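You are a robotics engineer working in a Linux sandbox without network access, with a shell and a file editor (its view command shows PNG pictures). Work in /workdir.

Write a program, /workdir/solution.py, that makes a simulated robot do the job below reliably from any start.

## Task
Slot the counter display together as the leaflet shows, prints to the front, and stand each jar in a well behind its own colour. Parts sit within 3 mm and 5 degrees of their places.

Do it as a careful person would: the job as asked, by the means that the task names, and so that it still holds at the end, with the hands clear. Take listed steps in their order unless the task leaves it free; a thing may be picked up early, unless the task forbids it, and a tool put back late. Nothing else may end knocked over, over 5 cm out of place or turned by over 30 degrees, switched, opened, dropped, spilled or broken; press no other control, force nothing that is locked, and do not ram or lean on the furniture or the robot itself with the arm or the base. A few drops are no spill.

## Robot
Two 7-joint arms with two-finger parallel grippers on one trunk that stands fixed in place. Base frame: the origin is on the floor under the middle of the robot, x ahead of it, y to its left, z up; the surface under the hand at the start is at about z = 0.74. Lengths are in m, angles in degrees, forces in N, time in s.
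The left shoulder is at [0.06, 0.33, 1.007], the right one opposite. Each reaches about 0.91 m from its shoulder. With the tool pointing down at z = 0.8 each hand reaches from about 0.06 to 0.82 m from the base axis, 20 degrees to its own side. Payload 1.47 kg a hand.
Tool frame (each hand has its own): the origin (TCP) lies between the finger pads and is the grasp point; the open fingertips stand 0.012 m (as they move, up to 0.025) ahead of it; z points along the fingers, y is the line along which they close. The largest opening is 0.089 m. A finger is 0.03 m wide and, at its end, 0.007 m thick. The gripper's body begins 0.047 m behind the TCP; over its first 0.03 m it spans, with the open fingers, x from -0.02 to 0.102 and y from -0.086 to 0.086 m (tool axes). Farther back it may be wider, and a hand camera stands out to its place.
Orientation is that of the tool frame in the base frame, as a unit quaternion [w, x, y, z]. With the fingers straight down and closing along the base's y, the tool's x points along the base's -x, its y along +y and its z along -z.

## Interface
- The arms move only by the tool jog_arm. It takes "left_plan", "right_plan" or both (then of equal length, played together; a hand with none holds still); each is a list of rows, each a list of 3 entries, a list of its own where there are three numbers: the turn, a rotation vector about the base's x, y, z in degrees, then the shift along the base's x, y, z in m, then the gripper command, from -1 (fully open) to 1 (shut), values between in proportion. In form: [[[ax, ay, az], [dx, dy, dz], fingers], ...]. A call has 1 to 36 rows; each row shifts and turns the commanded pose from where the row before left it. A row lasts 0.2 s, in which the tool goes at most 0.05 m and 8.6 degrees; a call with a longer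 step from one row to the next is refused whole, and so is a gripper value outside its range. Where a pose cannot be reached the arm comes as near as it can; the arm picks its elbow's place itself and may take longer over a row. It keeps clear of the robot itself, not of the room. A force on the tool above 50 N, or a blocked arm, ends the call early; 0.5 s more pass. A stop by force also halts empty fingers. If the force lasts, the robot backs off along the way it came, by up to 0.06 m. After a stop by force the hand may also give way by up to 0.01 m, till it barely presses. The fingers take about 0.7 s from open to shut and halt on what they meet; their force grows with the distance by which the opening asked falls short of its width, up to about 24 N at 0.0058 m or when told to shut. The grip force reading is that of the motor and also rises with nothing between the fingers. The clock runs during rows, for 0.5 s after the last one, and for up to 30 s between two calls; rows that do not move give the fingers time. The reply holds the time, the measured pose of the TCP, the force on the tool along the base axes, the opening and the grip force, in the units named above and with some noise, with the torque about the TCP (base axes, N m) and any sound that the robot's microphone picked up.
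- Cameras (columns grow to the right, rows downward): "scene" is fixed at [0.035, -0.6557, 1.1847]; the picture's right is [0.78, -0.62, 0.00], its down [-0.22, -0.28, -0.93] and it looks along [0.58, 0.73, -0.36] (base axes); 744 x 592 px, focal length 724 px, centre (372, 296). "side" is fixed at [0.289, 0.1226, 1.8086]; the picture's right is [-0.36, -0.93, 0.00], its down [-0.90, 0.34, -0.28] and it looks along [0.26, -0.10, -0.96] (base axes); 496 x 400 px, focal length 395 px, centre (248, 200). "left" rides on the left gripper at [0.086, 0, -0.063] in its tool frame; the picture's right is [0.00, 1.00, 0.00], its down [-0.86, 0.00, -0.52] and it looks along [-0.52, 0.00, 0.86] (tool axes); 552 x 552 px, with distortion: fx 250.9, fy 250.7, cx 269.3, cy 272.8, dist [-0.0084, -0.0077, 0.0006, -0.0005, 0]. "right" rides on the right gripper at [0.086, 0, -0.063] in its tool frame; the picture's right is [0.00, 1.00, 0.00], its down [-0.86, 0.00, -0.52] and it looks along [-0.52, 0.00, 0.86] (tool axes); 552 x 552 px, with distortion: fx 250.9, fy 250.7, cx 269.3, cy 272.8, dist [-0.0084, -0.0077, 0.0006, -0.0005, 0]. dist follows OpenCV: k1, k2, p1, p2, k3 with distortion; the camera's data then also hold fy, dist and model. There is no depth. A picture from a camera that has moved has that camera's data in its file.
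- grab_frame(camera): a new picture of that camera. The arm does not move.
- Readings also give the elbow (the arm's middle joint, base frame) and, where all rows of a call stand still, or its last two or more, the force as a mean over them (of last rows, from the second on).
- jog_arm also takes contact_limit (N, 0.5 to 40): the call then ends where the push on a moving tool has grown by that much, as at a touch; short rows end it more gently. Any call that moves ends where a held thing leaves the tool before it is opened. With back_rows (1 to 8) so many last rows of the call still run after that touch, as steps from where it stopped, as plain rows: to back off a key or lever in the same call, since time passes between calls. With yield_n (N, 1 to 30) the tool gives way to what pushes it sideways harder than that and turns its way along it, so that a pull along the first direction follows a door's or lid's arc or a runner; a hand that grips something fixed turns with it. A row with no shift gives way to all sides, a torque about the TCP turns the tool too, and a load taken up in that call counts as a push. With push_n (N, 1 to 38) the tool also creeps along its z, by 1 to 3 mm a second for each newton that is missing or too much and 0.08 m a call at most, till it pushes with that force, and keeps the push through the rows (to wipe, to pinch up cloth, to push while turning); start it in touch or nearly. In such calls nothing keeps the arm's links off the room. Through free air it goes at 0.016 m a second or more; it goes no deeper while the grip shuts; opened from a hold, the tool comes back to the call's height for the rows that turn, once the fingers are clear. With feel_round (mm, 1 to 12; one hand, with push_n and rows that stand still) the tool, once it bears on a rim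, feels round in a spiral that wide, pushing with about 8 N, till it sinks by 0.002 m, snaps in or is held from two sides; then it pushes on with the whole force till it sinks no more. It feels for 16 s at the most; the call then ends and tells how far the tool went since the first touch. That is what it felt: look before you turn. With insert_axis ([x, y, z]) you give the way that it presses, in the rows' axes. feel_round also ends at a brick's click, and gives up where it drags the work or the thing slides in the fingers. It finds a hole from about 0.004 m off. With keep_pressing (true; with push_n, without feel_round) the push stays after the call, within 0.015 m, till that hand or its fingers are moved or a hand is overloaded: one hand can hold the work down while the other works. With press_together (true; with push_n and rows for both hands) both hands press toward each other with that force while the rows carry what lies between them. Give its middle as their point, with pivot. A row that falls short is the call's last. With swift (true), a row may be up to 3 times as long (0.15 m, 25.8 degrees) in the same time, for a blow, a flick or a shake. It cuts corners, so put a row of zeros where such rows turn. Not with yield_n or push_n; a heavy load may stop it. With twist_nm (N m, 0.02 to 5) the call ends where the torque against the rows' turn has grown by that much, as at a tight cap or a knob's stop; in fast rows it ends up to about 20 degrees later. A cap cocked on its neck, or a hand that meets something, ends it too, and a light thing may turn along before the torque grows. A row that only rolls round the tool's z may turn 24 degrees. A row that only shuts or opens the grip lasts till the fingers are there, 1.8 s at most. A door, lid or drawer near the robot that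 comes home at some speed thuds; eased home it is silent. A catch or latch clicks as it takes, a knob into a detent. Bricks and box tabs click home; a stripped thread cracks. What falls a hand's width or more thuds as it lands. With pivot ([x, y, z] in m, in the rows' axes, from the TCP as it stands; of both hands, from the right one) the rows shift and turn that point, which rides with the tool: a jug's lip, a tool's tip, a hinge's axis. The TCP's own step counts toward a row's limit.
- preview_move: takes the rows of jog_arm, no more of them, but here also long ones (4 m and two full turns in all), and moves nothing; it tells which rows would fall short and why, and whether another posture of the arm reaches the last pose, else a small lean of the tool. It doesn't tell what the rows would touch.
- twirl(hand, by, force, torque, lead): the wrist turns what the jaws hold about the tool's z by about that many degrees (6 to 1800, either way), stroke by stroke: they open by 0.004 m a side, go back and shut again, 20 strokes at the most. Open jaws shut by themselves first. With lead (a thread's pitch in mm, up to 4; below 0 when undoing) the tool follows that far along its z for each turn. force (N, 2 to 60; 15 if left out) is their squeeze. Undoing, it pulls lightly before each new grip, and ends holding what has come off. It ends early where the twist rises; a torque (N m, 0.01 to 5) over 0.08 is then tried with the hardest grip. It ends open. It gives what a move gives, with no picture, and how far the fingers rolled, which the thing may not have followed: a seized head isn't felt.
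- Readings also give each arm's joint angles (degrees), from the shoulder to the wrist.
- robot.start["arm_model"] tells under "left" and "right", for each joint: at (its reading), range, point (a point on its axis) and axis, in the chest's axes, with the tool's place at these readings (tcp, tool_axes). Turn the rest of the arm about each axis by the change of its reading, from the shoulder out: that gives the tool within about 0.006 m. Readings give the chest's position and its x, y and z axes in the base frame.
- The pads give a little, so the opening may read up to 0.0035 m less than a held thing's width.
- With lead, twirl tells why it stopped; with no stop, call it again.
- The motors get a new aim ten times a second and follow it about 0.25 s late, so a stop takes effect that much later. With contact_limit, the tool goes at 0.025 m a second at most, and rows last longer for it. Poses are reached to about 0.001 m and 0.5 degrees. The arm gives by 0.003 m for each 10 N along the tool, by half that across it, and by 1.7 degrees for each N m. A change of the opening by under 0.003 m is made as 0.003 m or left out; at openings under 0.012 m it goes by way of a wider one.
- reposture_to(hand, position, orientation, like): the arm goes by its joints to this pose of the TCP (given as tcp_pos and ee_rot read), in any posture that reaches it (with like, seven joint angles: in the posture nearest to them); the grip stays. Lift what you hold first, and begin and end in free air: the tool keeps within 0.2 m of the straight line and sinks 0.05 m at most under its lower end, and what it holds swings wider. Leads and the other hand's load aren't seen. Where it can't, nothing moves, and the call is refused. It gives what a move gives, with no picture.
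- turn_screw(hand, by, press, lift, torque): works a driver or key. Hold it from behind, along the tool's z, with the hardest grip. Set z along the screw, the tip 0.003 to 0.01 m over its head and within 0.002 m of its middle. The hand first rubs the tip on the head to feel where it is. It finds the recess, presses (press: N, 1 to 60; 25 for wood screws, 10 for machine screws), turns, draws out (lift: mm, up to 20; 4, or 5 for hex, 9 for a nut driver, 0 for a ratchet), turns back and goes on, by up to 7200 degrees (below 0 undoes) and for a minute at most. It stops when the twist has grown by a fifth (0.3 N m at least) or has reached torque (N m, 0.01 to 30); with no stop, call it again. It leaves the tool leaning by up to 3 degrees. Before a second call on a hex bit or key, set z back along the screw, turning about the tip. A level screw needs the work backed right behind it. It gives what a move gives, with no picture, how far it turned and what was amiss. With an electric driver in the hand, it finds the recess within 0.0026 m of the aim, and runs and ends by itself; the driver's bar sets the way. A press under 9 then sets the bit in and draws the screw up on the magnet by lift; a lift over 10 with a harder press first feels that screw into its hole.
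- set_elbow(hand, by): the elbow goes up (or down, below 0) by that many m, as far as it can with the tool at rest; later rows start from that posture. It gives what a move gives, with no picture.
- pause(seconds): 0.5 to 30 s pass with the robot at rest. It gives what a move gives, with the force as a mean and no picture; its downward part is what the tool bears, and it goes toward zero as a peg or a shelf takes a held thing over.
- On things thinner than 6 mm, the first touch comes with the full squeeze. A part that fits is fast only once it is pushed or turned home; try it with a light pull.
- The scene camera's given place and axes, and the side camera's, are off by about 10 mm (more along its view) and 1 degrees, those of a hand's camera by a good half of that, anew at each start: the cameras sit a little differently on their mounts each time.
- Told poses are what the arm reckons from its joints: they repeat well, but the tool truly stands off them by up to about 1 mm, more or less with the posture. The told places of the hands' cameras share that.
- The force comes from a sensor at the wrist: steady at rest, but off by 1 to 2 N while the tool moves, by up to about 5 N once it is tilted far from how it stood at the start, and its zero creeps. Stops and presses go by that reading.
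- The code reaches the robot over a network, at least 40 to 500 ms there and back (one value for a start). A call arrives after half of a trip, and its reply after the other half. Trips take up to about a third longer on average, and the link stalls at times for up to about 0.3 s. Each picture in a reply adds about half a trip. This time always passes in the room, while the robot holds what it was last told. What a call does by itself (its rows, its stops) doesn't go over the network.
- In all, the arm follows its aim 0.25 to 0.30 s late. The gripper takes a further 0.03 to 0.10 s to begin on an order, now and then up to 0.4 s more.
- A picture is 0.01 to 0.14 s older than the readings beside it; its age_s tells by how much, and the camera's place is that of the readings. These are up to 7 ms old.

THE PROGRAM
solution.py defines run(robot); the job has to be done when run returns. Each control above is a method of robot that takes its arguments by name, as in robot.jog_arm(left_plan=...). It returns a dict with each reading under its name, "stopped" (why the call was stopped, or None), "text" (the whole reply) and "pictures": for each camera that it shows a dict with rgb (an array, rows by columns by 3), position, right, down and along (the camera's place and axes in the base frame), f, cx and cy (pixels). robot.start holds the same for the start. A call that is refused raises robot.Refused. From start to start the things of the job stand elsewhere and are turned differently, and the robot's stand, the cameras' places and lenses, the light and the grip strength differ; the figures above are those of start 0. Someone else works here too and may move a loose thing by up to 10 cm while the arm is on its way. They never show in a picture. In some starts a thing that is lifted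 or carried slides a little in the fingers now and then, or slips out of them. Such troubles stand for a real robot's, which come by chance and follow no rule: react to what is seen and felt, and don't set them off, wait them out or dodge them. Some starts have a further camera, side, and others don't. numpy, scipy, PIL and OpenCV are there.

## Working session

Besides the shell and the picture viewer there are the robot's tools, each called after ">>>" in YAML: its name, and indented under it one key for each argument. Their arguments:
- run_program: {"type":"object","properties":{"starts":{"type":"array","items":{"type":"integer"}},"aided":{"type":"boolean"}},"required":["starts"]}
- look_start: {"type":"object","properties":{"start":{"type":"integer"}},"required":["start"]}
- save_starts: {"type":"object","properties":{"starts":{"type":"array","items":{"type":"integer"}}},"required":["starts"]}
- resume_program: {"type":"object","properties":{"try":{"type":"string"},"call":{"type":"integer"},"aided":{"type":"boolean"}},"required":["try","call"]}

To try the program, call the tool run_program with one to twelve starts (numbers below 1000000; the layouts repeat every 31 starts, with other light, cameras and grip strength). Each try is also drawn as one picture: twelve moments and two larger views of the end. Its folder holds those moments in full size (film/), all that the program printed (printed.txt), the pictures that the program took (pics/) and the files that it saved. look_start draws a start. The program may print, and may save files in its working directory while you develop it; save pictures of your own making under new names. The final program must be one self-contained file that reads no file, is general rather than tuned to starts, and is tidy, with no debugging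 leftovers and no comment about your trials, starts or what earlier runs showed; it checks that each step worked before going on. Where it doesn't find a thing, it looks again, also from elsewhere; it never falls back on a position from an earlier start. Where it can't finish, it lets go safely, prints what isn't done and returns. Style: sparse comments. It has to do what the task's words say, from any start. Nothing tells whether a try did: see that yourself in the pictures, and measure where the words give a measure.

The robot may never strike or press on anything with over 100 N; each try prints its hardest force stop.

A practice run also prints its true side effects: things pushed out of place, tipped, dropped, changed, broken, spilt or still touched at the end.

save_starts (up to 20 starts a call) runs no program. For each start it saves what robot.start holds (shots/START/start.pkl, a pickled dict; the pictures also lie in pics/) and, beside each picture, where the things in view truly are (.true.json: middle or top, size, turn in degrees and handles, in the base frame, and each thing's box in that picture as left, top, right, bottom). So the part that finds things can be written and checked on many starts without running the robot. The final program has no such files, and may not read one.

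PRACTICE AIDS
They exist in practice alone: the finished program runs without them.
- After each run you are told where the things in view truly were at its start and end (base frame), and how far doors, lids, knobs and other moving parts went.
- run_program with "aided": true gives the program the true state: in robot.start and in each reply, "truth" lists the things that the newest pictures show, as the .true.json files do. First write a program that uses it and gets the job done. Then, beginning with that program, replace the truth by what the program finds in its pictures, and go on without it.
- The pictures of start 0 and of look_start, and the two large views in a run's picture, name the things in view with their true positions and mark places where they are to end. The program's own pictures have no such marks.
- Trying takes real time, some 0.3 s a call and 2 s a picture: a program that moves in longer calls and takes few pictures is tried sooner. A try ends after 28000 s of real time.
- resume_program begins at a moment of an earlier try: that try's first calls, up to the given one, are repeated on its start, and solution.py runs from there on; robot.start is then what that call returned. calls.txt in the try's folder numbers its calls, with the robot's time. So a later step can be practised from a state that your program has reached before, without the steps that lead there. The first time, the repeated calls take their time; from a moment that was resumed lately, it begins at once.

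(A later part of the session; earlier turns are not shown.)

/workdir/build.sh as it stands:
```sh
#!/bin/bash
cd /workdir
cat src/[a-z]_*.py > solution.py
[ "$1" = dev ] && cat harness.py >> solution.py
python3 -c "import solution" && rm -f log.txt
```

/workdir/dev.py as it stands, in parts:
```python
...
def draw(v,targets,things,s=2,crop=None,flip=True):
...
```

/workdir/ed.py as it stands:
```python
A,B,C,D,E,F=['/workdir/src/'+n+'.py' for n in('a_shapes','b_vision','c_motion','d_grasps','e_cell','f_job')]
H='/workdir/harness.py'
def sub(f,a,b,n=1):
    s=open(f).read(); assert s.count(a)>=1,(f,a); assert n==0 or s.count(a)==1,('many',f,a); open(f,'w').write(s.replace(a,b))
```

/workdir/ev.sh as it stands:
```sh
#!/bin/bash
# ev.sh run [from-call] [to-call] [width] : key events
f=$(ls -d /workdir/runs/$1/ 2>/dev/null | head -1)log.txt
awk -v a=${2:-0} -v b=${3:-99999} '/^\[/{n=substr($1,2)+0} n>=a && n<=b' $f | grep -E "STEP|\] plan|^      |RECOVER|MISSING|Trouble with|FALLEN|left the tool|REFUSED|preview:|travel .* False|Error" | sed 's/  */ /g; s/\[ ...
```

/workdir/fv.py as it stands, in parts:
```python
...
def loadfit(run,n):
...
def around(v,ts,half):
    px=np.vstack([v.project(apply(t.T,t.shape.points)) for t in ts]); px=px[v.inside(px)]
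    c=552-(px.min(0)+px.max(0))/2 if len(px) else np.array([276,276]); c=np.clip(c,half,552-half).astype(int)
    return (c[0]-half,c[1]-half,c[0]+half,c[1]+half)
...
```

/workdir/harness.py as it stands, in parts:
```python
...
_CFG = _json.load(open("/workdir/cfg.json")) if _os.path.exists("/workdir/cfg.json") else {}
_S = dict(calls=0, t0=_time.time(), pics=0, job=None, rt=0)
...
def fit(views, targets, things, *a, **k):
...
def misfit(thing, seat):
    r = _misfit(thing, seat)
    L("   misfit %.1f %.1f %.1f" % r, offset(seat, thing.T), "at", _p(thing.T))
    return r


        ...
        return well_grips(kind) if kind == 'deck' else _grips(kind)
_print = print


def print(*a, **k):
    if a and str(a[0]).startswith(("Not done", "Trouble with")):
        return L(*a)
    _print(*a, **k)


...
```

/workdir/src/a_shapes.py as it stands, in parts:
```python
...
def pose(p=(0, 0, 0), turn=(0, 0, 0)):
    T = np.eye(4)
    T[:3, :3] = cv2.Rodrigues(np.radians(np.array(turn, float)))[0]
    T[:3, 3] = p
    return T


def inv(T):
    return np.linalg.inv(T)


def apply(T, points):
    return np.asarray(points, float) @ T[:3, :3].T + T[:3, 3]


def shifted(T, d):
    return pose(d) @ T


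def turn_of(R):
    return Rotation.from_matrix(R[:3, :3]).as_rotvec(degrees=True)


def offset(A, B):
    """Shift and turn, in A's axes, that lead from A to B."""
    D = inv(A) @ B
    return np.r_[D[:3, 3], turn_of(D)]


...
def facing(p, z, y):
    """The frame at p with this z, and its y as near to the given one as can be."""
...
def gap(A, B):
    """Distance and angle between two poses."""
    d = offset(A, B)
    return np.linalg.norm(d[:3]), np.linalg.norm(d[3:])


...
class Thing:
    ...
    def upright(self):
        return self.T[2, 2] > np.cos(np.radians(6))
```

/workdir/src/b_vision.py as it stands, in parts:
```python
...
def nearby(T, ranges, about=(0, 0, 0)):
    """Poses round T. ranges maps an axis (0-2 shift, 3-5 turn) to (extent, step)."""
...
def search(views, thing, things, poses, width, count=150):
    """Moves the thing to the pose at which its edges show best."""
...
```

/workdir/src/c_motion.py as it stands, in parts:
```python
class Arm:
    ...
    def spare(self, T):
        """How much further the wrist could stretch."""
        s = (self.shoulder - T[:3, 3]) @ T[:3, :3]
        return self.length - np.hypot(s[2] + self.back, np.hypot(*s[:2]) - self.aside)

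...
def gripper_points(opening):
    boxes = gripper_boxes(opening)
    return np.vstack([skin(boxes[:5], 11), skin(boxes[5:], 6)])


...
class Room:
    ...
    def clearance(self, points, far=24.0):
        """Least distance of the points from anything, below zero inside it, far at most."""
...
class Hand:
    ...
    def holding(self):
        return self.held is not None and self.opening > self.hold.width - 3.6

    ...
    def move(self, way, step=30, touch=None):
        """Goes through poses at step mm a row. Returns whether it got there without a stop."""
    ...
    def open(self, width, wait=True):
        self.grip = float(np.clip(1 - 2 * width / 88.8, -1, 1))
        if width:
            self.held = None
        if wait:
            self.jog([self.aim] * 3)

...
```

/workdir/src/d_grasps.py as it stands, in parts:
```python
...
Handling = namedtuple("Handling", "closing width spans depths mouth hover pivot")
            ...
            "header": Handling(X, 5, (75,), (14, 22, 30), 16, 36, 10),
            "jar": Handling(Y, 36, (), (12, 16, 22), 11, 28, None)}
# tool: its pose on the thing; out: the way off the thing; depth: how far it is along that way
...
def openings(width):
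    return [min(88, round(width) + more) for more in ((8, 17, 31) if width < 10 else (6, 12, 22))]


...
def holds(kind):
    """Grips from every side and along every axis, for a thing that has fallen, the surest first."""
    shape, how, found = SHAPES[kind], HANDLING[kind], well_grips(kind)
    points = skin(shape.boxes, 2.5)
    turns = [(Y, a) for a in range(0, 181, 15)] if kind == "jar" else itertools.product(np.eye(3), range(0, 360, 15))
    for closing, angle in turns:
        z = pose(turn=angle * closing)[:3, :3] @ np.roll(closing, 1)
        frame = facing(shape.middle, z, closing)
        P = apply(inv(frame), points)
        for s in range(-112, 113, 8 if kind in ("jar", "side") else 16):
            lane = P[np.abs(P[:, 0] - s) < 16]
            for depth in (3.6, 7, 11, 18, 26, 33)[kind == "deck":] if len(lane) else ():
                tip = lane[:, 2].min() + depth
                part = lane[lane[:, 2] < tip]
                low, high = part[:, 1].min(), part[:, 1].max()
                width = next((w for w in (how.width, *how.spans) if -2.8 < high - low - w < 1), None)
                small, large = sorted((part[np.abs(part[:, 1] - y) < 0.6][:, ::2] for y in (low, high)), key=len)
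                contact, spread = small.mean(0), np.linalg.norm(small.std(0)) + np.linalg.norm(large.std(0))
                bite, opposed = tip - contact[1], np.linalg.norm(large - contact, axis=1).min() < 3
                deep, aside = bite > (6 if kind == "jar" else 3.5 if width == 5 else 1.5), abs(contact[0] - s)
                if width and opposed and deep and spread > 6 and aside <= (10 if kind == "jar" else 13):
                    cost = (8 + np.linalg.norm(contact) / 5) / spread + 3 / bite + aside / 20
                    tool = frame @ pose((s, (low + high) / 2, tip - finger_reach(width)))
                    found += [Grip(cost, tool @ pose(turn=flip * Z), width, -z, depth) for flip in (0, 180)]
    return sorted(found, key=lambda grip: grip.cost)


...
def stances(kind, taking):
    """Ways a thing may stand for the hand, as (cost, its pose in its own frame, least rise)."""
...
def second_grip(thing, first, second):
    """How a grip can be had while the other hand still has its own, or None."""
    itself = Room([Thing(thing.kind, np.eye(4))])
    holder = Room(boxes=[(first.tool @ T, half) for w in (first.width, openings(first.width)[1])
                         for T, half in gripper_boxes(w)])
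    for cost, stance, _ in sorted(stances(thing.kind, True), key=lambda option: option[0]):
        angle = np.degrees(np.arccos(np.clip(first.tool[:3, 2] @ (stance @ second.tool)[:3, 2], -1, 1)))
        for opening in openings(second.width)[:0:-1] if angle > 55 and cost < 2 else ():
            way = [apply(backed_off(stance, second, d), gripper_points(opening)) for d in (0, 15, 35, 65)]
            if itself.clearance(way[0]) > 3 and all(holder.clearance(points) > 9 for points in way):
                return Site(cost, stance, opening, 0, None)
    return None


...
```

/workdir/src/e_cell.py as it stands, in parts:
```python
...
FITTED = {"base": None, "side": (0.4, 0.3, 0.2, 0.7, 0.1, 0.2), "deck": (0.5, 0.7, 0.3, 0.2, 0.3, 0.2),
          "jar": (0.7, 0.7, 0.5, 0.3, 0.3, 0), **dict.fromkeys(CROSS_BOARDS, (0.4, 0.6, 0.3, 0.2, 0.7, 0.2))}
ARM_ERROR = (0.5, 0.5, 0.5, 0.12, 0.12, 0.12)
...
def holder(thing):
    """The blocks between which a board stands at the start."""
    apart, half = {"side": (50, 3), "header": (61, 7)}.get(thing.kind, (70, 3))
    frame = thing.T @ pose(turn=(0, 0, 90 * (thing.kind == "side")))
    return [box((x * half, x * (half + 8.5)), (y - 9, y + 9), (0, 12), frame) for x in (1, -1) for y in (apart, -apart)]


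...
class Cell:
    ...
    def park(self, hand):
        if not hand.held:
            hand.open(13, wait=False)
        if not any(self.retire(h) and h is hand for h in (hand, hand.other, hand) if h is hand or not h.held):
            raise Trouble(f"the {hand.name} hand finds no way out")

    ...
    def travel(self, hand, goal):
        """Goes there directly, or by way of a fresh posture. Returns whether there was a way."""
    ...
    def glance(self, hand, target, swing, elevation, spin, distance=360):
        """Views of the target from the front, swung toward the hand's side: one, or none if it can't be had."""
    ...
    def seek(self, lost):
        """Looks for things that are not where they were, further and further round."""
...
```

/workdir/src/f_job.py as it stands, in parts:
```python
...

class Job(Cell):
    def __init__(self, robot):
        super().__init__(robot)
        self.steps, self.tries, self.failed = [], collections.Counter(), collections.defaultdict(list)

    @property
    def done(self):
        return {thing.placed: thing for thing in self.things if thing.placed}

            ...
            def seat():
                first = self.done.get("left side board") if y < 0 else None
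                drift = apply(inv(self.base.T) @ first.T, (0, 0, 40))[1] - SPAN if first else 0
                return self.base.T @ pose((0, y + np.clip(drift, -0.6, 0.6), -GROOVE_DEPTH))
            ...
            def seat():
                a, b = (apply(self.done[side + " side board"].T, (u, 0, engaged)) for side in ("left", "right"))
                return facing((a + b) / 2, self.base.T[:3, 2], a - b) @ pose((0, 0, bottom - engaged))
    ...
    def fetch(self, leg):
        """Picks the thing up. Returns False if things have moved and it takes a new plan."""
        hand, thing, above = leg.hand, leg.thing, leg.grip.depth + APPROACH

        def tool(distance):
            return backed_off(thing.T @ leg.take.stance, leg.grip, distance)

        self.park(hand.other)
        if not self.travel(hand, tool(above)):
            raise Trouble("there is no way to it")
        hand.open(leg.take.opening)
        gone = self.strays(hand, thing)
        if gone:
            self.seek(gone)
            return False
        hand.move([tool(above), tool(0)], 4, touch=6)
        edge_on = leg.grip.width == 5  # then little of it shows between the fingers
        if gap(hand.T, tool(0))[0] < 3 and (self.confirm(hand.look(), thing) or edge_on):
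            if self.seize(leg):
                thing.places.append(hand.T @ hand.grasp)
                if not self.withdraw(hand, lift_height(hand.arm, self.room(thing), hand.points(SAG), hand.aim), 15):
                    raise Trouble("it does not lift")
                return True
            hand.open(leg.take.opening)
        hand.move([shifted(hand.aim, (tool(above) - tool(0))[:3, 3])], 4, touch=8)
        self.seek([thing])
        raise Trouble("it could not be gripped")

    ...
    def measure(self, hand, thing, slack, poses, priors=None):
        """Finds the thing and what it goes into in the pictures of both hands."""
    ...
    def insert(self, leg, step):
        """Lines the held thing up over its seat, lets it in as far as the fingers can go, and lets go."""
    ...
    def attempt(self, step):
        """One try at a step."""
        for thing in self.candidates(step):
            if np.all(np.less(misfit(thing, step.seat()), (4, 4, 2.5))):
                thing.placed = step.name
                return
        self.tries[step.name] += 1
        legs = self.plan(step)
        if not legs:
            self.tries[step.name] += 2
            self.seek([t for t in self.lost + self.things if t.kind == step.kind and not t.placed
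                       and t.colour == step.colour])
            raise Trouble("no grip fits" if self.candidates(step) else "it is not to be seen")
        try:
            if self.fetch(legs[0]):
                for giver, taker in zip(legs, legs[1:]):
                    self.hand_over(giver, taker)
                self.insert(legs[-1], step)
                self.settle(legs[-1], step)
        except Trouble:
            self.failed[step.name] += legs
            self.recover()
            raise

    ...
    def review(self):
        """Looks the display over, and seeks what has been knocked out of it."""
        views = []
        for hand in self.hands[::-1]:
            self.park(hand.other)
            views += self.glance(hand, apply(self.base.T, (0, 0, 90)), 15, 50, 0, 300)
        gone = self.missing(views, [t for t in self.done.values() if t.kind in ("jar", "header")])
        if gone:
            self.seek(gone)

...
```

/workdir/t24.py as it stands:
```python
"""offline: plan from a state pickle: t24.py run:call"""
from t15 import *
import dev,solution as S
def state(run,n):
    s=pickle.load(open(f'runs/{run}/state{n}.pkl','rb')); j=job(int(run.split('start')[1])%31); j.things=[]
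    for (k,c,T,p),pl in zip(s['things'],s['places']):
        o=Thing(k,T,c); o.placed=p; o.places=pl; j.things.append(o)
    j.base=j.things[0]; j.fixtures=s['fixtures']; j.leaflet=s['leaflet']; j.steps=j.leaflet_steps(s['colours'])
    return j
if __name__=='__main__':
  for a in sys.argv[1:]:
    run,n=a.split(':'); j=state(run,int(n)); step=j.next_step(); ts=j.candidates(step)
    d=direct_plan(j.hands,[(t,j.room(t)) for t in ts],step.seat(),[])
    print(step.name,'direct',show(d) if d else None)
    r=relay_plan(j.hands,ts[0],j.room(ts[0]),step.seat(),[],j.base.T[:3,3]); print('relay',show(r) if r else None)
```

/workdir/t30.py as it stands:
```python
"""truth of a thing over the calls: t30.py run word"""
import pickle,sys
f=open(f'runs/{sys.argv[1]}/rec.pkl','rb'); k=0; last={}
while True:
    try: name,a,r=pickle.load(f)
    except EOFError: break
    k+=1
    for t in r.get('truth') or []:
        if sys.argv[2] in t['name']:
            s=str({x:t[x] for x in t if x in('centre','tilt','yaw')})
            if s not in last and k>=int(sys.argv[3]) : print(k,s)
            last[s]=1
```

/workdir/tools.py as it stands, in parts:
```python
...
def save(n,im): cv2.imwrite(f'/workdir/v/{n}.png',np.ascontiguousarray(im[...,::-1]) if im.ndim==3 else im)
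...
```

View /workdir/v/f.png

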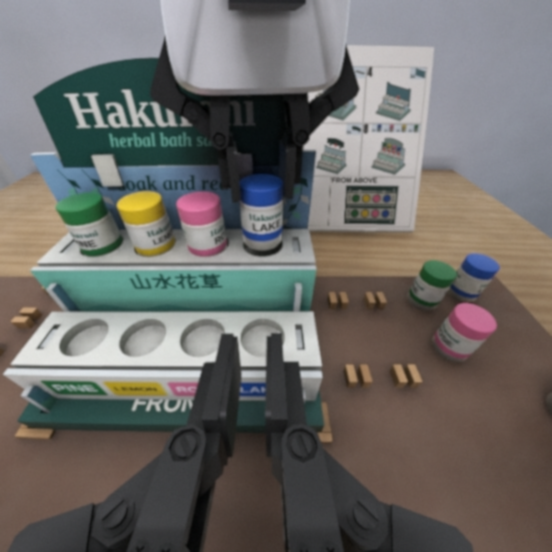

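```bash
cd /workdir && cat > /tmp/a.py <<'EOF'
import sys,glob; sys.path.insert(0,'/workdir')
from t28 import *
np.set_printoptions(precision=1,suppress=True)
j=state('027_start17',1669); t=[t for t in j.things if t.colour=='rose' and not t.placed][0]
B=inv(j.base.T); print((B@t.T)[:3], j.base.T[:3,3])
room=j.room(t)
for h in j.hands:
  res=[]
  for g in holds('jar'):
    for cost,stance,_ in stances('jar',True)+[(0,pose(turn=a*Z),0) for a in range(120,256,15)]:
        T=t.T@stance@g.tool
        if T[2,2]<-0.1:
            c=room.clearance(apply(T,gripper_points(42)))
            if c>-1: res.append((c,h.arm.spare(T),T[:3,2],g.depth,turn_of(stance)[2],g.cost))
  res.sort(key=lambda r:-r[0]); print(h.name,len(res))
  for r in res[:4]+[r for r in res if r[1]>2][:4]: print('  ',*[np.round(x,1) for x in r])
EOF
python3 /tmp/a.py; ls runs/027_start17/v16[4-6]*.png; python3 -c "
import cv2,numpy as np,glob
f=sorted(glob.glob('runs/027_start17/v16[4-6]*.png'))
a=[cv2.imread(k)[120:420,130:430] for k in (f[0],f[-2],f[-1])]
cv2.imwrite('v/f.png',np.hstack(a))"
```

```text
[[  -0.2    0.1    1.   -58.4]
 [   0.     1.    -0.1 -145.1]
 [  -1.     0.    -0.2   11. ]] [719.5 -35.3 768.8]
left 10
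   0.4 -115.8 [ 0.4  0.4 -0.8] 26 30.0 1.6
   0.4 -115.8 [ 0.4  0.4 -0.8] 26 30.0 1.6
   0.1 -60.6 [ 0.6  0.3 -0.7] 33 30.0 1.6
   0.1 -60.6 [ 0.6  0.3 -0.7] 33 30.0 1.6
right 10
   0.4 160.8 [ 0.4  0.4 -0.8] 26 30.0 1.6
   0.4 160.8 [ 0.4  0.4 -0.8] 26 30.0 1.6
   0.1 199.3 [ 0.6  0.3 -0.7] 33 30.0 1.6
   0.1 199.3 [ 0.6  0.3 -0.7] 33 30.0 1.6
   0.4 160.8 [ 0.4  0.4 -0.8] 26 30.0 1.6
   0.4 160.8 [ 0.4  0.4 -0.8] 26 30.0 1.6
   0.1 199.3 [ 0.6  0.3 -0.7] 33 30.0 1.6
   0.1 199.3 [ 0.6  0.3 -0.7] 33 30.0 1.6
runs/027_start17/v164.png
runs/027_start17/v1641.png
runs/027_start17/v1642.png
runs/027_start17/v1651.png
runs/027_start17/v1654.png
runs/027_start17/v1657.png
runs/027_start17/v166.png
runs/027_start17/v1660.png
runs/027_start17/v1663.png
runs/027_start17/v1669.png
```

View /workdir/v/f.png

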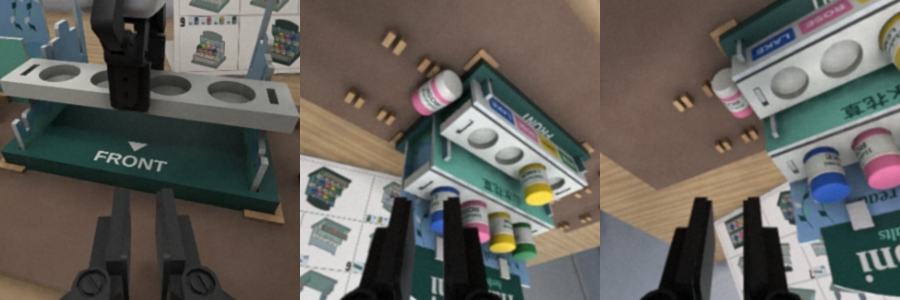

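```bash
cd /workdir && cat > e15.py <<'EOF'
from ed import *
sub(D,'"jar": Handling(Y, 36, (), (12','"jar": Handling(Y, 36, (57,), (12')
sub(D,'''    turns = [(Y, a) for a in range(0, 181, 15)] if kind == "jar" else itertools.product(np.eye(3), range(0, 360, 15))
    for closing, angle in turns:
''','''    turns = itertools.product(np.eye(3), range(0, 360, 15))
    for closing, angle in [(Z, 0), *((Y, a) for a in range(0, 181, 15))] if kind == "jar" else turns:
''')
sub(D,'''                    tool = frame @ pose((s, (low''','''                    cost += 3 * (kind == "jar" and width != how.width)
                    tool = frame @ pose((s, (low''')
sub(F,'''class Job(Cell):''','''def sits(thing, seat):
    leaning = thing.kind == "header" and gap(thing.T, seat)[1] > 2.5
    return np.all(np.less(misfit(thing, seat), (4, 4, 2.5))) and not leaning


class Job(Cell):''')
sub(F,"            if np.all(np.less(misfit(thing, step.seat()), (4, 4, 2.5))):\n","            if sits(thing, step.seat()):\n")
sub(F,'''            self.failed[step.name] += legs
''','''            if self.tries[step.name] > 1 or all(hand.holding() for hand in self.hands if hand.held):
                self.failed[step.name] += legs
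''')
sub(F,'''        """Looks the display over, and seeks what has been knocked out of it."""
        views = []
''','''        """Looks the display over, and opens the steps again whose things have been knocked."""
        views, header = [], self.done.get("header")
''')
sub(F,'''        if gone:
            self.seek(gone)

    def work''','''        if gone:
            self.seek(gone)
        elif header:
            leans = nearby(header.T, {4: (6, 1)}, (0, 0, 16))
            self.measure(self.hands[0], header, (1.5, 1.5, 0.5, 0.2, 3, 0.2), leans)
            if not sits(header, next(step for step in self.steps if step.name == "header").seat()):
                header.placed = None

    def work''')
EOF
python3 e15.py; ./build.sh dev; time python3 t24.py 027_start17:1669
```

```text
Traceback (most recent call last):
  File "/workdir/t24.py", line 13, in <module>
    d=direct_plan(j.hands,[(t,j.room(t)) for t in ts],step.seat(),[])
  File "<string>", line 1209, in direct_plan
IndexError: list index out of range

real	0m0.414s
user	0m0.570s
sys	0m0.048s
```

```bash
cd /workdir && sed -i 's/step=j.next_step(); ts=/step=next(s for s in j.open_steps() if j.candidates(s)); ts=/' t24.py && time python3 t24.py 027_start17:1669; python3 - <<'EOF'
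import sys; sys.path.insert(0,'/workdir')
from t24 import *
print([(round(g.cost,1),g.width,g.depth) for g in holds('jar') if g.width==57],len(holds('jar')))
EOF
```

```text
rose jar in the lower deck direct None
relay r c5.5 w57 tip[ 4 0 28] z[1 0 0] y[0 0 1] o79 meet[660 47 867] | l c5.2 w36 tip[ 2 0 45] z[ 0.3 0 -1 ] y[ 0 -1 0] o58 h4
[(np.float64(3.6), 57, 33), (np.float64(3.6), 57, 33), (np.float64(3.7), 57, 26), (np.float64(3.7), 57, 26), (np.float64(3.9), 57, 33), (np.float64(3.9), 57, 33), (np.float64(3.9), 57, 33), (np.float64(3.9), 57, 33), (np.float64(3.9), 57, 18), (np.float64(3.9), 57, 18), (np.float64(4.0), 57, 26), (np.float64(4.0), 57, 26), (np.float64(4.0), 57, 26), (np.float64(4.0), 57, 26), (np.float64(4.2), 57, 33), (np.float64(4.2), 57, 33), (np.float64(4.2), 57, 33), (np.float64(4.2), 57, 33), (np.float64(4.3), 57, 18), (np.float64(4.3), 57, 18), (np.float64(4.3), 57, 18), (np.float64(4.3), 57, 18), (np.float64(4.3), 57, 26), (np.float64(4.3), 57, 26), (np.float64(4.3), 57, 26), (np.float64(4.3), 57, 26), (np.float64(4.6), 57, 18), (np.float64(4.6), 57, 18), (np.float64(4.6), 57, 18), (np.float64(4.6), 57, 18)] 362
real	0m3.709s
user	0m3.869s
sys	0m0.036s
```

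```bash
cd /workdir && cat > e16.py <<'EOF'
from ed import *
sub(D,'''        angle = np.degrees(np.arccos(np.clip(first.tool[:3, 2] @ (stance @ second.tool)[:3, 2], -1, 1)))
        for opening in openings(second.width)[:0:-1] if angle > 55 and cost < 2 else ():
''','''        tool = stance @ second.tool
        apart = first.tool[:3, 2] @ tool[:3, 2] < np.cos(np.radians(55))
        if cost >= 2 or not apart or holder.clearance(apply(tool, gripper_points(second.width))) < 5:
            continue
        for opening in openings(second.width)[:0:-1]:
''')
EOF
python3 e16.py; ./build.sh dev; time python3 t24.py 027_start17:1669;  python3 t24.py 025_start121:566 026_start2:120 2>&1 | tail -4; sed -n '1642p' runs/027_start17/calls.txt; ls runs/027_start17/state16*
```

```text
rose jar in the lower deck direct None
relay r c5.5 w57 tip[ 4 0 28] z[1 0 0] y[0 0 1] o79 meet[626 95 875] | l c3.9 w36 tip[ 5 0 30] z[1 0 0.3] y[0 1 0] o58 meet[601 202 807] | r c3.5 w36 tip[ 0 0 45] z[ 0 0 -1] y[0 1 0] o58 h4
lemon jar in the lower deck direct None
relay l c3.1 w36 tip[-1 0 28] z[0.9 0 0.5] y[0 -1 0] o58 meet[ 608 -130 874] | r c4.2 w36 tip[ 2 0 45] z[ 0.3 0 -1 ] y[0 1 0] o58 h3
left side board direct l c2.0 w5 tip[15 0 59] z[ 0.1 0 -1 ] y[ 0 -1 0] o36 h0
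relay l c1.5 w5 tip[12 0 61] z[ 0.3 0 -1 ] y[0 1 0] o36 meet[542 46 912] | r c3.6 w5 tip[27 0 33] z[0 0 1] y[0 1 0] o36 meet[558 -46 919] | l c1.0 w5 tip[15 0 59] z[ 0 0 -1] y[ 0 -1 0] o36 h0
1642 2612.7 s preview_move
runs/027_start17/state1610.pkl
runs/027_start17/state1642.pkl
runs/027_start17/state1669.pkl
runs/027_start17/state1694.pkl
real	0m4.031s
user	0m4.204s
sys	0m0.028s
```

```bash
cd /workdir && cat fv.py | head -30; cat t8.py | head -30; ls -t runs/027_start21/fit*.pkl | head -2
```

```text
from dev import *
import sys,os
def loadfit(run,n):
    d='/workdir/runs/'+run if os.path.isdir('/workdir/runs/'+run) else glob.glob('/workdir/runs/%s*'%run)[0]; r=pickle.load(open(f'{d}/fit{n}.pkl','rb')); views=[]
    for w in r['views']:
        m=Mount(); m.T=w['mount']
        pic=dict(rgb=np.zeros((552,552,3),np.uint8),f=w['f'][0],fy=w['f'][1],cx=w['centre'][0]+.5,cy=w['centre'][1]+.5,dist=w['dist'])
        v=View(pic,w['tool'],m,w['hands']); v.error=w['error']; v.id=w['id']; v.truth=w['truth']
        v.rgb=cv2.imread(f"{d}/v{w['id']}.png")[...,::-1].astype(np.float32); views.append(v)
    things=[];targets=[]
    for k,c,T,p,tg in r['things']:
        t=Thing(k,T,c); t.placed=p; things.append(t)
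        if tg: targets.append(t)
    return views,things,targets
def around(v,ts,half):
    px=np.vstack([v.project(apply(t.T,t.shape.points)) for t in ts]); px=px[v.inside(px)]
    c=552-(px.min(0)+px.max(0))/2 if len(px) else np.array([276,276]); c=np.clip(c,half,552-half).astype(int)
    return (c[0]-half,c[1]-half,c[0]+half,c[1]+half)
if __name__=='__main__':
    run=sys.argv[1]; half=int(sys.argv[2]); ims=[]
    for n in sys.argv[3:]:
        views,things,targets=loadfit(run,n)
        focus=[t for t in targets if not t.placed and t.kind!='base'] or targets
        s=max(1,round(260/half))
        ims+=[draw(v,targets,things,s,around(v,focus,half)) for v in views[:4]]
    save('f',grid(ims,2))
from fv import *
import re,time
def samples(pat='016'):
    out=[]
    for f in sorted(glob.glob('/workdir/runs/%s*/log.txt'%pat)):
        for l in open(f):
            m=re.match(r'\[(\d+) \d+s\] CAPTURE (\w+)',l)
            if m: out.append((f.split('/')[-2]+'/',int(m[1]),m[2]))
    return out
def loadcap(run,n):
    views,things,(t,)=loadfit(run,n); r=pickle.load(open(f'/workdir/runs/{run}fit{n}.pkl','rb'))
    return views,[o for o in things if o is not t],t,r
if __name__=='__main__':
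    views,things,t,r=loadcap('016_start6/',441)
    print(views[0].truth[:1] if views[0].truth else None)
    ims=[]
    for run,n,k in samples():
        if k!='jar': continue
        views,things,t,r=loadcap(run,n)
        tr=[x for v in views for x in (v.truth or []) if t.colour in x['name']]
        known=[o.T[:3,3] for o in things if o.colour==t.colour]
        tr=[x for x in tr if all(np.linalg.norm(np.array(x['centre'][:2])*1e3-p[:2])>12 for p in known)]
        c=min((np.array(x['centre'])*1e3 for x in tr),key=lambda c:np.linalg.norm(c-t.T[:3,3]),default=t.T[:3,3])
        print(run,n,t.colour,c,len(views),r['n'])
        for v in (views[0],views[-2]):
            p=v.project(c); ims.append(cv2.resize(cv2.getRectSubPix(v.rgb,(80,80),tuple(map(float,p))),None,fx=2,fy=2,interpolation=cv2.INTER_CUBIC).clip(0,255).astype(np.uint8))
    save('g',grid(ims,6))
runs/027_start21/fit943.pkl
runs/027_start21/fit932.pkl
```

```bash
cd /workdir && cat > t31.py <<'EOF'
"""header lean from the review views"""
from fv import *
import re
np.set_printoptions(precision=1,suppress=True)
for d in ['027_start21','027_start13']+[x.split('/')[1] for x in sorted(glob.glob('runs/025_*'))]:
    n=max(int(re.findall(r'fit(\d+)',f)[0]) for f in glob.glob(f'runs/{d}/fit*.pkl'))
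    views,things,_=loadfit(d,n); hd=[t for t in things if t.kind=='header'][0]; bk=[t for t in things if t.kind=='back'][0]; T0={t:t.T for t in things}; out=[]
    for vs in ([views[0]],[views[1]],views):
        for t in things: t.T=T0[t]
        for v in views: v.error=np.eye(4)
        targets={t:FITTED[t.kind] for t in things if t.kind=='base' or t.placed and t.kind!='jar'}
        search(vs,hd,things,nearby(hd.T,{4:(6,1)},(0,0,16)),2)
        r=fit(vs,{**targets,hd:(1.5,1.5,.5,.2,3,.2)},things,(3.5,2,1.5),ARM_ERROR)
        out.append('%.2f/%d %s'%(*r[hd],offset(bk.T@pose((0,0,137.5)),hd.T)[[0,2,4]]))
    tr=[(t['centre'][0],t.get('tilt')) for t in views[-1].truth or [] if 'header' in t['name']]
    print(d,*out,tr)
EOF
python3 t31.py
```

```text
027_start21 0.85/55 [-0.8 -1.1  9.5] 0.74/66 [-0.7 -1.4  8.2] 0.79/120 [-0.7 -1.2  9. ] [(0.692, 4)]
027_start13 0.48/106 [-0.6 -0.1  4.1] 0.44/97 [ 0.1 -0.3  3.4] 0.50/203 [ 0.4 -0.3  2.4] [(0.738, 0)]
025_start120 0.49/100 [ 0.3 -0.4  0.3] 0.54/106 [ 0.5 -0.3  1.3] 0.49/212 [ 0.6 -0.4  0.6] [(0.638, 0)]
025_start121 0.44/94 [-0.6 -0.2  6.1] 0.51/106 [ 1.3  0.  -0.5] 0.45/200 [ 0.6 -0.1  2.5] [(0.738, 0)]
025_start122 0.52/106 [ 0.2 -0.4  3.2] 0.50/106 [ 2.4 -0.3 -0.7] 0.48/212 [ 1.3 -0.2  1.3] [(0.739, 0)]
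025_start123 0.93/57 [ 0.8 -0.9  4.5] 0.77/66 [ 1.4 -0.9  2.5] 0.85/123 [ 0.6 -0.8  4.2] [(0.639, 0)]
025_start124 0.43/95 [-1.  -0.4  6.9] 0.47/106 [ 0.2 -0.1  2.5] 0.48/200 [-0.9 -0.2  5.4] [(0.688, 0)]
025_start125 0.47/106 [-0.5 -0.6  3.5] 0.49/106 [-0.4 -0.6  3.5] 0.46/212 [-0.3 -0.5  3.6] [(0.688, 0)]
025_start126 0.48/95 [-1.  -0.6  6.9] 0.62/74 [ 0.8 -0.7  4.1] 0.48/185 [-0.5 -0.7  6.7] [(0.689, 0)]
025_start127 0.45/96 [ 1.6 -0.2  0.7] 0.51/106 [ 0.7 -0.4 -0.3] 0.44/202 [ 0.9 -0.2  0.9] [(0.737, 0)]
```

```bash
cd /workdir && cat > /tmp/a.py <<'EOF'
import sys; sys.path.insert(0,'/workdir')
from fv import *
import re
ims=[]
for d in ('025_start124','027_start21'):
    n=max(int(re.findall(r'fit(\d+)',f)[0]) for f in glob.glob(f'runs/{d}/fit*.pkl'))
    views,things,_=loadfit(d,n); hd=[t for t in things if t.kind=='header'][0]
    v=views[0]; x0,y0,x1,y1=around(v,[hd],130); ims.append(draw(v,[hd],things,4,(x0,y0+70,x1,y1-70)))
save('f',np.vstack(ims))
EOF
python3 /tmp/a.py
```

```text
(no output)
```

View /workdir/v/f.png

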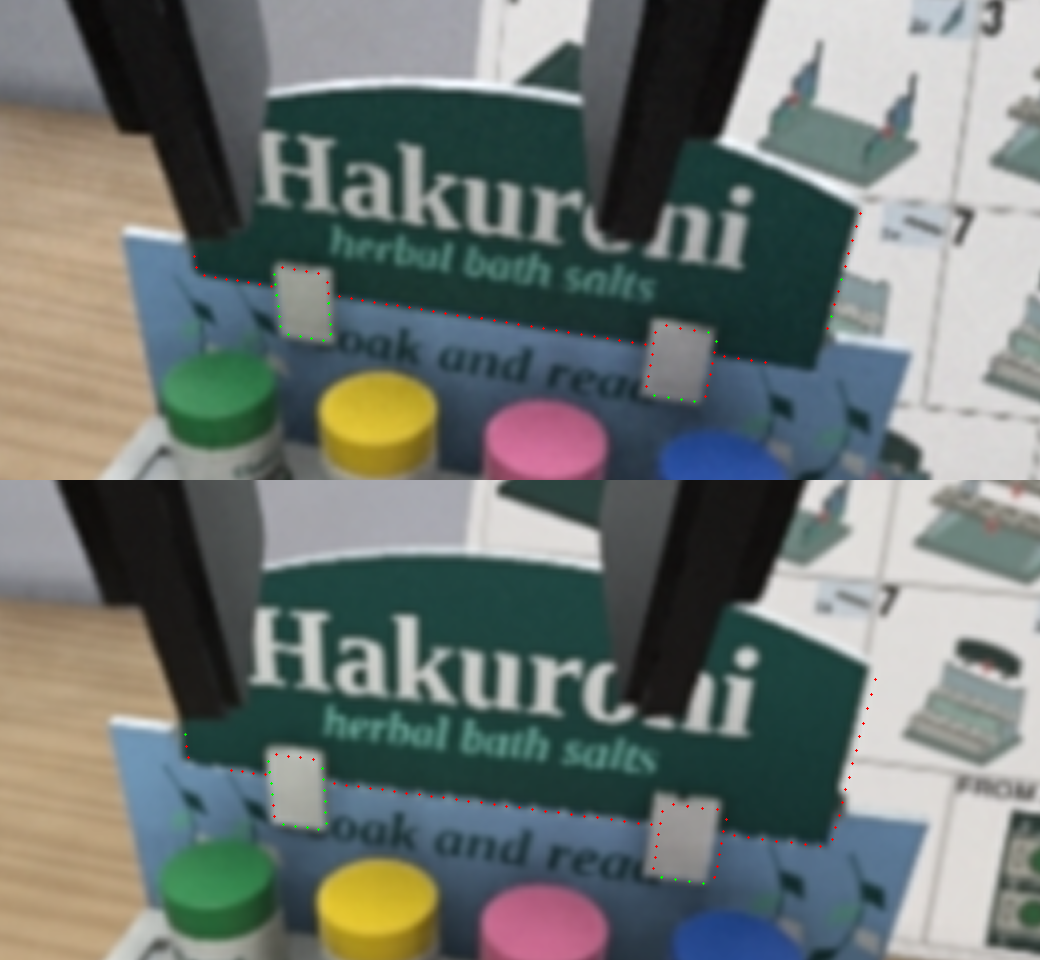

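```bash
cd /workdir && cat > e17.py <<'EOF'
from ed import *
sub(F,'''        elif header:
''','''        elif header and self.glance(self.hands[0], apply(header.T, (0, 0, 70)), 65, 40, 0, 250):
''')
sub(H,"_print = print\n",'''if _CFG.get('ends'):
    _take = take_site

    def take_site(arm, room, thing, grip, budget):
        return None if thing.kind == 'jar' and not thing.upright() and grip.width == 36 else _take(arm, room, thing, grip, budget)
if _CFG.get('steps'):
    _steps = Job.leaflet_steps
    Job.leaflet_steps = lambda self, c: _steps(self, c)[:_CFG['steps']]
if _START in _CFG.get('knock', []):
    _review = Job.review

    def _review2(self):
        if not _S.get('knocked'):
            _S['knocked'], hand, T = True, self.hands[0], self.done['header'].T
            self.park(hand.other)
            hand.open(0)
            A = facing(apply(T, (-36, 0, 100)), X - Z, -Y)
            self.travel(hand, A)
            hand.move([shifted(A, 17 * X), A], 1.4)
        return _review(self)
    Job.review = _review2
_print = print
''')
EOF
python3 e17.py; ./build.sh dev; echo '{"drop":{"all":[8,9,10]},"steps":11,"ends":1,"knock":["3","5"],"seed":7}' > cfg.json
```

```text
(no output)
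```

>>> run_program:
  starts: [3,5,9,30]
  aided: true

```text
start 3: the program ran to its end; ended at 1179 s after 582 calls; force stops 0; side effects: none; picture: runs/028_start3/film.png
truly, at the start (base frame, m): stepped side board middle [0.673, -0.107, 0.816], turned -90.0 degrees; stepped side board middle [0.673, -0.155, 0.816], turned -90.0 degrees; jar deck middle [0.517, 0.35, 0.756], turned -90.0 degrees; jar deck middle [0.517, 0.065, 0.756], turned -90.0 degrees; low front board middle [0.585, 0.35, 0.771], turned -90.0 degrees; riser board middle [0.696, 0.35, 0.793], turned -90.0 degrees; tall back board middle [0.752, 0.35, 0.831], turned -90.0 degrees; header sign middle [0.64, 0.35, 0.794], turned -90.0 degrees; pine bath salts jar middle [0.73, -0.22, 0.777], turned -104.0 degrees; lemon bath salts jar middle [0.59, -0.3, 0.777], turned -77.0 degrees; rose bath salts jar middle [0.507, -0.132, 0.777], turned 91.0 degrees; lake bath salts jar middle [0.73, -0.3, 0.777], turned -73.0 degrees; pine bath salts jar middle [0.59, -0.22, 0.777], turned -96.0 degrees; lemon bath salts jar middle [0.647, -0.306, 0.777], turned -19.0 degrees; rose bath salts jar middle [0.66, -0.22, 0.777], turned -92.0 degrees; lake bath salts jar middle [0.49, -0.26, 0.777], turned -145.0 degrees
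truly, at the end (base frame, m): stepped side board middle [0.671, 0.175, 0.822], turned -90.0 degrees; stepped side board middle [0.67, -0.045, 0.822], turned -90.0 degrees; jar deck middle [0.706, 0.065, 0.851], turned -90.0 degrees; jar deck middle [0.632, 0.065, 0.806], turned -90.0 degrees; low front board middle [0.6, 0.065, 0.791], turned -90.0 degrees; riser board middle [0.672, 0.066, 0.813], turned -90.0 degrees; tall back board middle [0.738, 0.066, 0.851], turned -90.0 degrees; header sign middle [0.739, 0.065, 0.951], turned -90.0 degrees; pine bath salts jar middle [0.705, 0.143, 0.876], turned -134.0 degrees; lemon bath salts jar middle [0.611, -0.191, 0.767], turned -125.0 degrees; rose bath salts jar middle [0.707, 0.038, 0.876], turned 101.0 degrees; lake bath salts jar middle [0.73, -0.3, 0.777], turned -73.0 degrees; pine bath salts jar middle [0.59, -0.22, 0.777], turned -96.0 degrees; lemon bath salts jar middle [0.706, 0.091, 0.876], turned 57.0 degrees; rose bath salts jar middle [0.659, -0.22, 0.777], turned -92.0 degrees; lake bath salts jar middle [0.49, -0.26, 0.777], turned -145.0 degrees
R331:trhwsoiw; relay3; R430:trhwsoiw; R502:tlhwsoiw; done 11 real 1046

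start 5: the program ran to its end; ended at 1080 s after 578 calls; force stops 0; side effects: none; picture: runs/028_start5/film.png
truly, at the start (base frame, m): stepped side board middle [0.723, -0.107, 0.816], turned -90.0 degrees; stepped side board middle [0.723, -0.155, 0.816], turned -90.0 degrees; jar deck middle [0.541, 0.383, 0.756], turned 97.0 degrees; jar deck middle [0.567, 0.065, 0.756], turned -90.0 degrees; low front board middle [0.635, 0.35, 0.771], turned -90.0 degrees; riser board middle [0.746, 0.35, 0.793], turned -90.0 degrees; tall back board middle [0.802, 0.35, 0.831], turned -90.0 degrees; header sign middle [0.69, 0.35, 0.794], turned -90.0 degrees; pine bath salts jar middle [0.773, -0.227, 0.777], turned -149.0 degrees; lemon bath salts jar middle [0.64, -0.3, 0.777], turned -77.0 degrees; rose bath salts jar middle [0.57, -0.14, 0.777], turned -100.0 degrees; lake bath salts jar middle [0.772, -0.305, 0.777], turned 175.0 degrees; pine bath salts jar middle [0.64, -0.22, 0.777], turned -96.0 degrees; lemon bath salts jar middle [0.71, -0.3, 0.777], turned -69.0 degrees; rose bath salts jar middle [0.71, -0.22, 0.777], turned -92.0 degrees; lake bath salts jar middle [0.57, -0.26, 0.777], turned -115.0 degrees
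truly, at the end (base frame, m): stepped side board middle [0.72, 0.175, 0.822], turned -90.0 degrees; stepped side board middle [0.72, -0.045, 0.822], turned -90.0 degrees; jar deck middle [0.755, 0.066, 0.851], turned 90.0 degrees; jar deck middle [0.682, 0.065, 0.806], turned -90.0 degrees; low front board middle [0.65, 0.065, 0.791], turned -90.0 degrees; riser board middle [0.723, 0.065, 0.813], turned -90.0 degrees; tall back board middle [0.788, 0.065, 0.851], turned -90.0 degrees; header sign middle [0.788, 0.065, 0.951], turned -90.0 degrees; pine bath salts jar middle [0.773, -0.227, 0.777], turned -149.0 degrees; lemon bath salts jar middle [0.755, 0.092, 0.876], turned 79.0 degrees; rose bath salts jar middle [0.755, 0.039, 0.876], turned -101.0 degrees; lake bath salts jar middle [0.772, -0.305, 0.777], turned 175.0 degrees; pine bath salts jar middle [0.754, 0.144, 0.876], turned -25.0 degrees; lemon bath salts jar middle [0.71, -0.3, 0.777], turned -69.0 degrees; rose bath salts jar middle [0.71, -0.22, 0.777], turned -92.0 degrees; lake bath salts jar middle [0.57, -0.26, 0.777], turned -115.0 degrees
R329:trhwsoiw; R395:trhwsoiw; relay3; R495:tlhwsoiw; done 11 real 1027

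start 9: the program ran to its end; ended at 1106 s after 603 calls; force stops 0; side effects: none; picture: runs/028_start9/film.png
truly, at the start (base frame, m): stepped side board middle [0.673, -0.157, 0.816], turned -90.0 degrees; stepped side board middle [0.673, -0.205, 0.816], turned -90.0 degrees; jar deck middle [0.517, 0.3, 0.756], turned -90.0 degrees; jar deck middle [0.517, 0.015, 0.756], turned -90.0 degrees; low front board middle [0.585, 0.3, 0.771], turned -90.0 degrees; riser board middle [0.696, 0.3, 0.793], turned -90.0 degrees; tall back board middle [0.752, 0.3, 0.831], turned -90.0 degrees; header sign middle [0.64, 0.3, 0.794], turned -90.0 degrees; pine bath salts jar middle [0.738, -0.251, 0.777], turned -127.0 degrees; lemon bath salts jar middle [0.59, -0.35, 0.777], turned -77.0 degrees; rose bath salts jar middle [0.52, -0.19, 0.777], turned -100.0 degrees; lake bath salts jar middle [0.743, -0.34, 0.777], turned -40.0 degrees; pine bath salts jar middle [0.59, -0.27, 0.777], turned -96.0 degrees; lemon bath salts jar middle [0.66, -0.35, 0.777], turned -69.0 degrees; rose bath salts jar middle [0.66, -0.27, 0.777], turned -92.0 degrees; lake bath salts jar middle [0.52, -0.31, 0.777], turned -115.0 degrees
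truly, at the end (base frame, m): stepped side board middle [0.67, 0.125, 0.822], turned -90.0 degrees; stepped side board middle [0.671, -0.095, 0.822], turned -90.0 degrees; jar deck middle [0.706, 0.016, 0.851], turned 90.0 degrees; jar deck middle [0.632, 0.016, 0.806], turned -90.0 degrees; low front board middle [0.599, 0.015, 0.791], turned -90.0 degrees; riser board middle [0.673, 0.015, 0.813], turned -90.0 degrees; tall back board middle [0.739, 0.015, 0.851], turned -90.0 degrees; header sign middle [0.739, 0.015, 0.951], turned -90.0 degrees; pine bath salts jar middle [0.705, 0.095, 0.876], turned -92.0 degrees; lemon bath salts jar middle [0.59, -0.35, 0.777], turned -77.0 degrees; rose bath salts jar middle [0.52, -0.19, 0.777], turned -100.0 degrees; lake bath salts jar middle [0.743, -0.34, 0.777], turned -40.0 degrees; pine bath salts jar middle [0.59, -0.27, 0.777], turned -96.0 degrees; lemon bath salts jar middle [0.706, 0.042, 0.876], turned -102.0 degrees; rose bath salts jar middle [0.706, -0.009, 0.876], turned -127.0 degrees; lake bath salts jar middle [0.52, -0.31, 0.777], turned -115.0 degrees
R335:trhwsoiw; relay3; R432:trhwsoiw; R495:trhwsoiw; relay3; done 11 real 1035

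start 30: the program ran to its end; ended at 1017 s after 608 calls; force stops 0; side effects: none; picture: runs/028_start30/film.png
truly, at the start (base frame, m): stepped side board middle [0.573, -0.157, 0.816], turned -90.0 degrees; stepped side board middle [0.573, -0.205, 0.816], turned -90.0 degrees; jar deck middle [0.417, 0.3, 0.756], turned -90.0 degrees; jar deck middle [0.417, 0.015, 0.756], turned -90.0 degrees; low front board middle [0.485, 0.3, 0.771], turned -90.0 degrees; riser board middle [0.596, 0.3, 0.793], turned -90.0 degrees; tall back board middle [0.652, 0.3, 0.831], turned -90.0 degrees; header sign middle [0.54, 0.3, 0.794], turned -90.0 degrees; pine bath salts jar middle [0.62, -0.251, 0.777], turned -68.0 degrees; lemon bath salts jar middle [0.49, -0.35, 0.777], turned -77.0 degrees; rose bath salts jar middle [0.42, -0.19, 0.777], turned -100.0 degrees; lake bath salts jar middle [0.626, -0.334, 0.777], turned 84.0 degrees; pine bath salts jar middle [0.49, -0.27, 0.777], turned -96.0 degrees; lemon bath salts jar middle [0.56, -0.35, 0.777], turned -69.0 degrees; rose bath salts jar middle [0.56, -0.27, 0.777], turned -92.0 degrees; lake bath salts jar middle [0.42, -0.31, 0.777], turned -115.0 degrees
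truly, at the end (base frame, m): stepped side board middle [0.571, 0.125, 0.822], turned -90.0 degrees; stepped side board middle [0.57, -0.095, 0.822], turned -90.0 degrees; jar deck middle [0.606, 0.015, 0.851], turned -90.0 degrees; jar deck middle [0.531, 0.015, 0.806], turned -90.0 degrees; low front board middle [0.5, 0.016, 0.791], turned -90.0 degrees; riser board middle [0.573, 0.015, 0.813], turned -90.0 degrees; tall back board middle [0.638, 0.015, 0.851], turned -90.0 degrees; header sign middle [0.639, 0.015, 0.951], turned -90.0 degrees; pine bath salts jar middle [0.62, -0.251, 0.777], turned -68.0 degrees; lemon bath salts jar middle [0.49, -0.35, 0.777], turned -77.0 degrees; rose bath salts jar middle [0.606, -0.011, 0.876], turned 156.0 degrees; lake bath salts jar middle [0.626, -0.334, 0.777], turned 84.0 degrees; pine bath salts jar middle [0.605, 0.094, 0.876], turned -18.0 degrees; lemon bath salts jar middle [0.606, 0.041, 0.876], turned 23.0 degrees; rose bath salts jar middle [0.56, -0.27, 0.777], turned -92.0 degrees; lake bath salts jar middle [0.42, -0.31, 0.777], turned -115.0 degrees
R336:trhwsoiw; R401:trhwsoiw; relay3; R500:trhwsoiw; relay3; done 11 real 954
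```

```bash
cd /workdir && for s in 3 5 9 30; do echo == $s; grep -E "fit .*header|STEP 1[01] header|review|RECOVER" runs/028_start$s/log.txt | tail -7 | sed -E 's/  +/ /g; s/(\] fit \[[0-9, ]*\]).*(header [^;]*).*/\1 \2/; s/ err.*//' | cut -c1-110;  python3 t30.py 028_start$s header 500 | cut -c1-70 | tail -8 | sed "s/'centre': //; s/'yaw': //" | tr '\n' ' '; echo; done; ./ev.sh 028_start3 425 470 170
```

```text
== 3
[543 1093s] fit [542, 543] header 0.50/149 
[547 1098s] fit [546, 547] header 0.47/116 [ 0.2 -0.7 -0.1 -0.1 -0.2 0.1]
[550 1103s] fit [549, 550] header 0.50/100 [ 0.1 -0.8 -0.1 -0.1 -0.1 0.1]
[554 1108s] fit [553, 554] header 0.66/132 [ 0.1 -0.5 -0.3 -0.2 -0.1 0.1]
[572 1159s] fit [566, 572] header 0.84/146 
[580 1174s] fit [579, 580] header 0.82/171 [-0.4 0. 0.1 0. 1.4 -0. ]
[580 1174s] review cpu 0.9
557 {[0.739, 0.065, 0.951], -90.0, 'tilt': 0} 
== 5
[544 1012s] fit [543, 544] header 0.36/127 [ 0.1 0.7 -0.1 0.1 0.3 -0.2]
[547 1017s] fit [546, 547] header 0.41/103 [ 0.1 0.7 -0.1 0.1 0.2 -0.2]
[551 1021s] fit [550, 551] header 0.43/161 [ 0.1 0.7 -0.2 0. 0.3 -0.3]
[568 1061s] fit [562, 568] header 0.61/236 
[576 1075s] fit [575, 576] header 0.70/191 [-1.1 0.3 -0. 0.1 3.7 -0.1]
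[576 1075s] fit [575, 576] header 0.70/191 
[576 1075s] review cpu 0.9
554 {[0.788, 0.065, 0.951], -90.0, 'tilt': 0} 
== 9
[571 1052s] fit [570, 571] header 0.69/119 
[575 1056s] fit [574, 575] header 0.71/91 
[578 1060s] fit [577, 578] header 0.71/84 
[582 1064s] fit [581, 582] header 0.70/120 
[593 1087s] fit [587, 593] header 0.93/129 
[601 1101s] fit [600, 601] header 0.87/158 [-1. 0.5 0. 0.1 0.3 -0.2]
[601 1101s] review cpu 0.8

== 30
[578 964s] fit [577, 578] header 0.57/108 
[581 968s] fit [580, 581] header 0.63/98 
[585 971s] fit [584, 585] header 0.61/133 
[598 999s] fit [593, 598] header 0.81/154 
[606 1012s] fit [605, 606] header 0.73/176 [-1.4 0.4 -0.1 0. 0.4 -0. ]
[606 1012s] fit [605, 606] header 0.73/177 [-1.4 0.4 -0.1 0. 0.4 -0. ]
[606 1012s] review cpu 0.9

[430] jog r n18 [659.6 -169.1 926.] F [-0.3 0.4 0.3] w0.0 J7 -133 INJECTED: the held thing left the tool
[430] RECOVER Trouble('the right hand was stopped on its way')
[455] FALLEN lemon [611.3 -190.8 767.2] tilt 87 true [([611, -191, 767], 90), ([647, -306, 777], 0)]
[455] Trouble with the lemon jar in the upper deck: the right hand was stopped on its way.
[455] STEP 9 lemon jar in the upper deck
[455] plan thing [647.1 -305.4 749.1 -0.1 0 -0.1]
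 right c7.9 w36 tip [4.1 0 44.9] z [0.5 0 -0.9] y [0 -1. -0.] take w58 [0 0 -60.] put h1.5 [0 0 16.]
```

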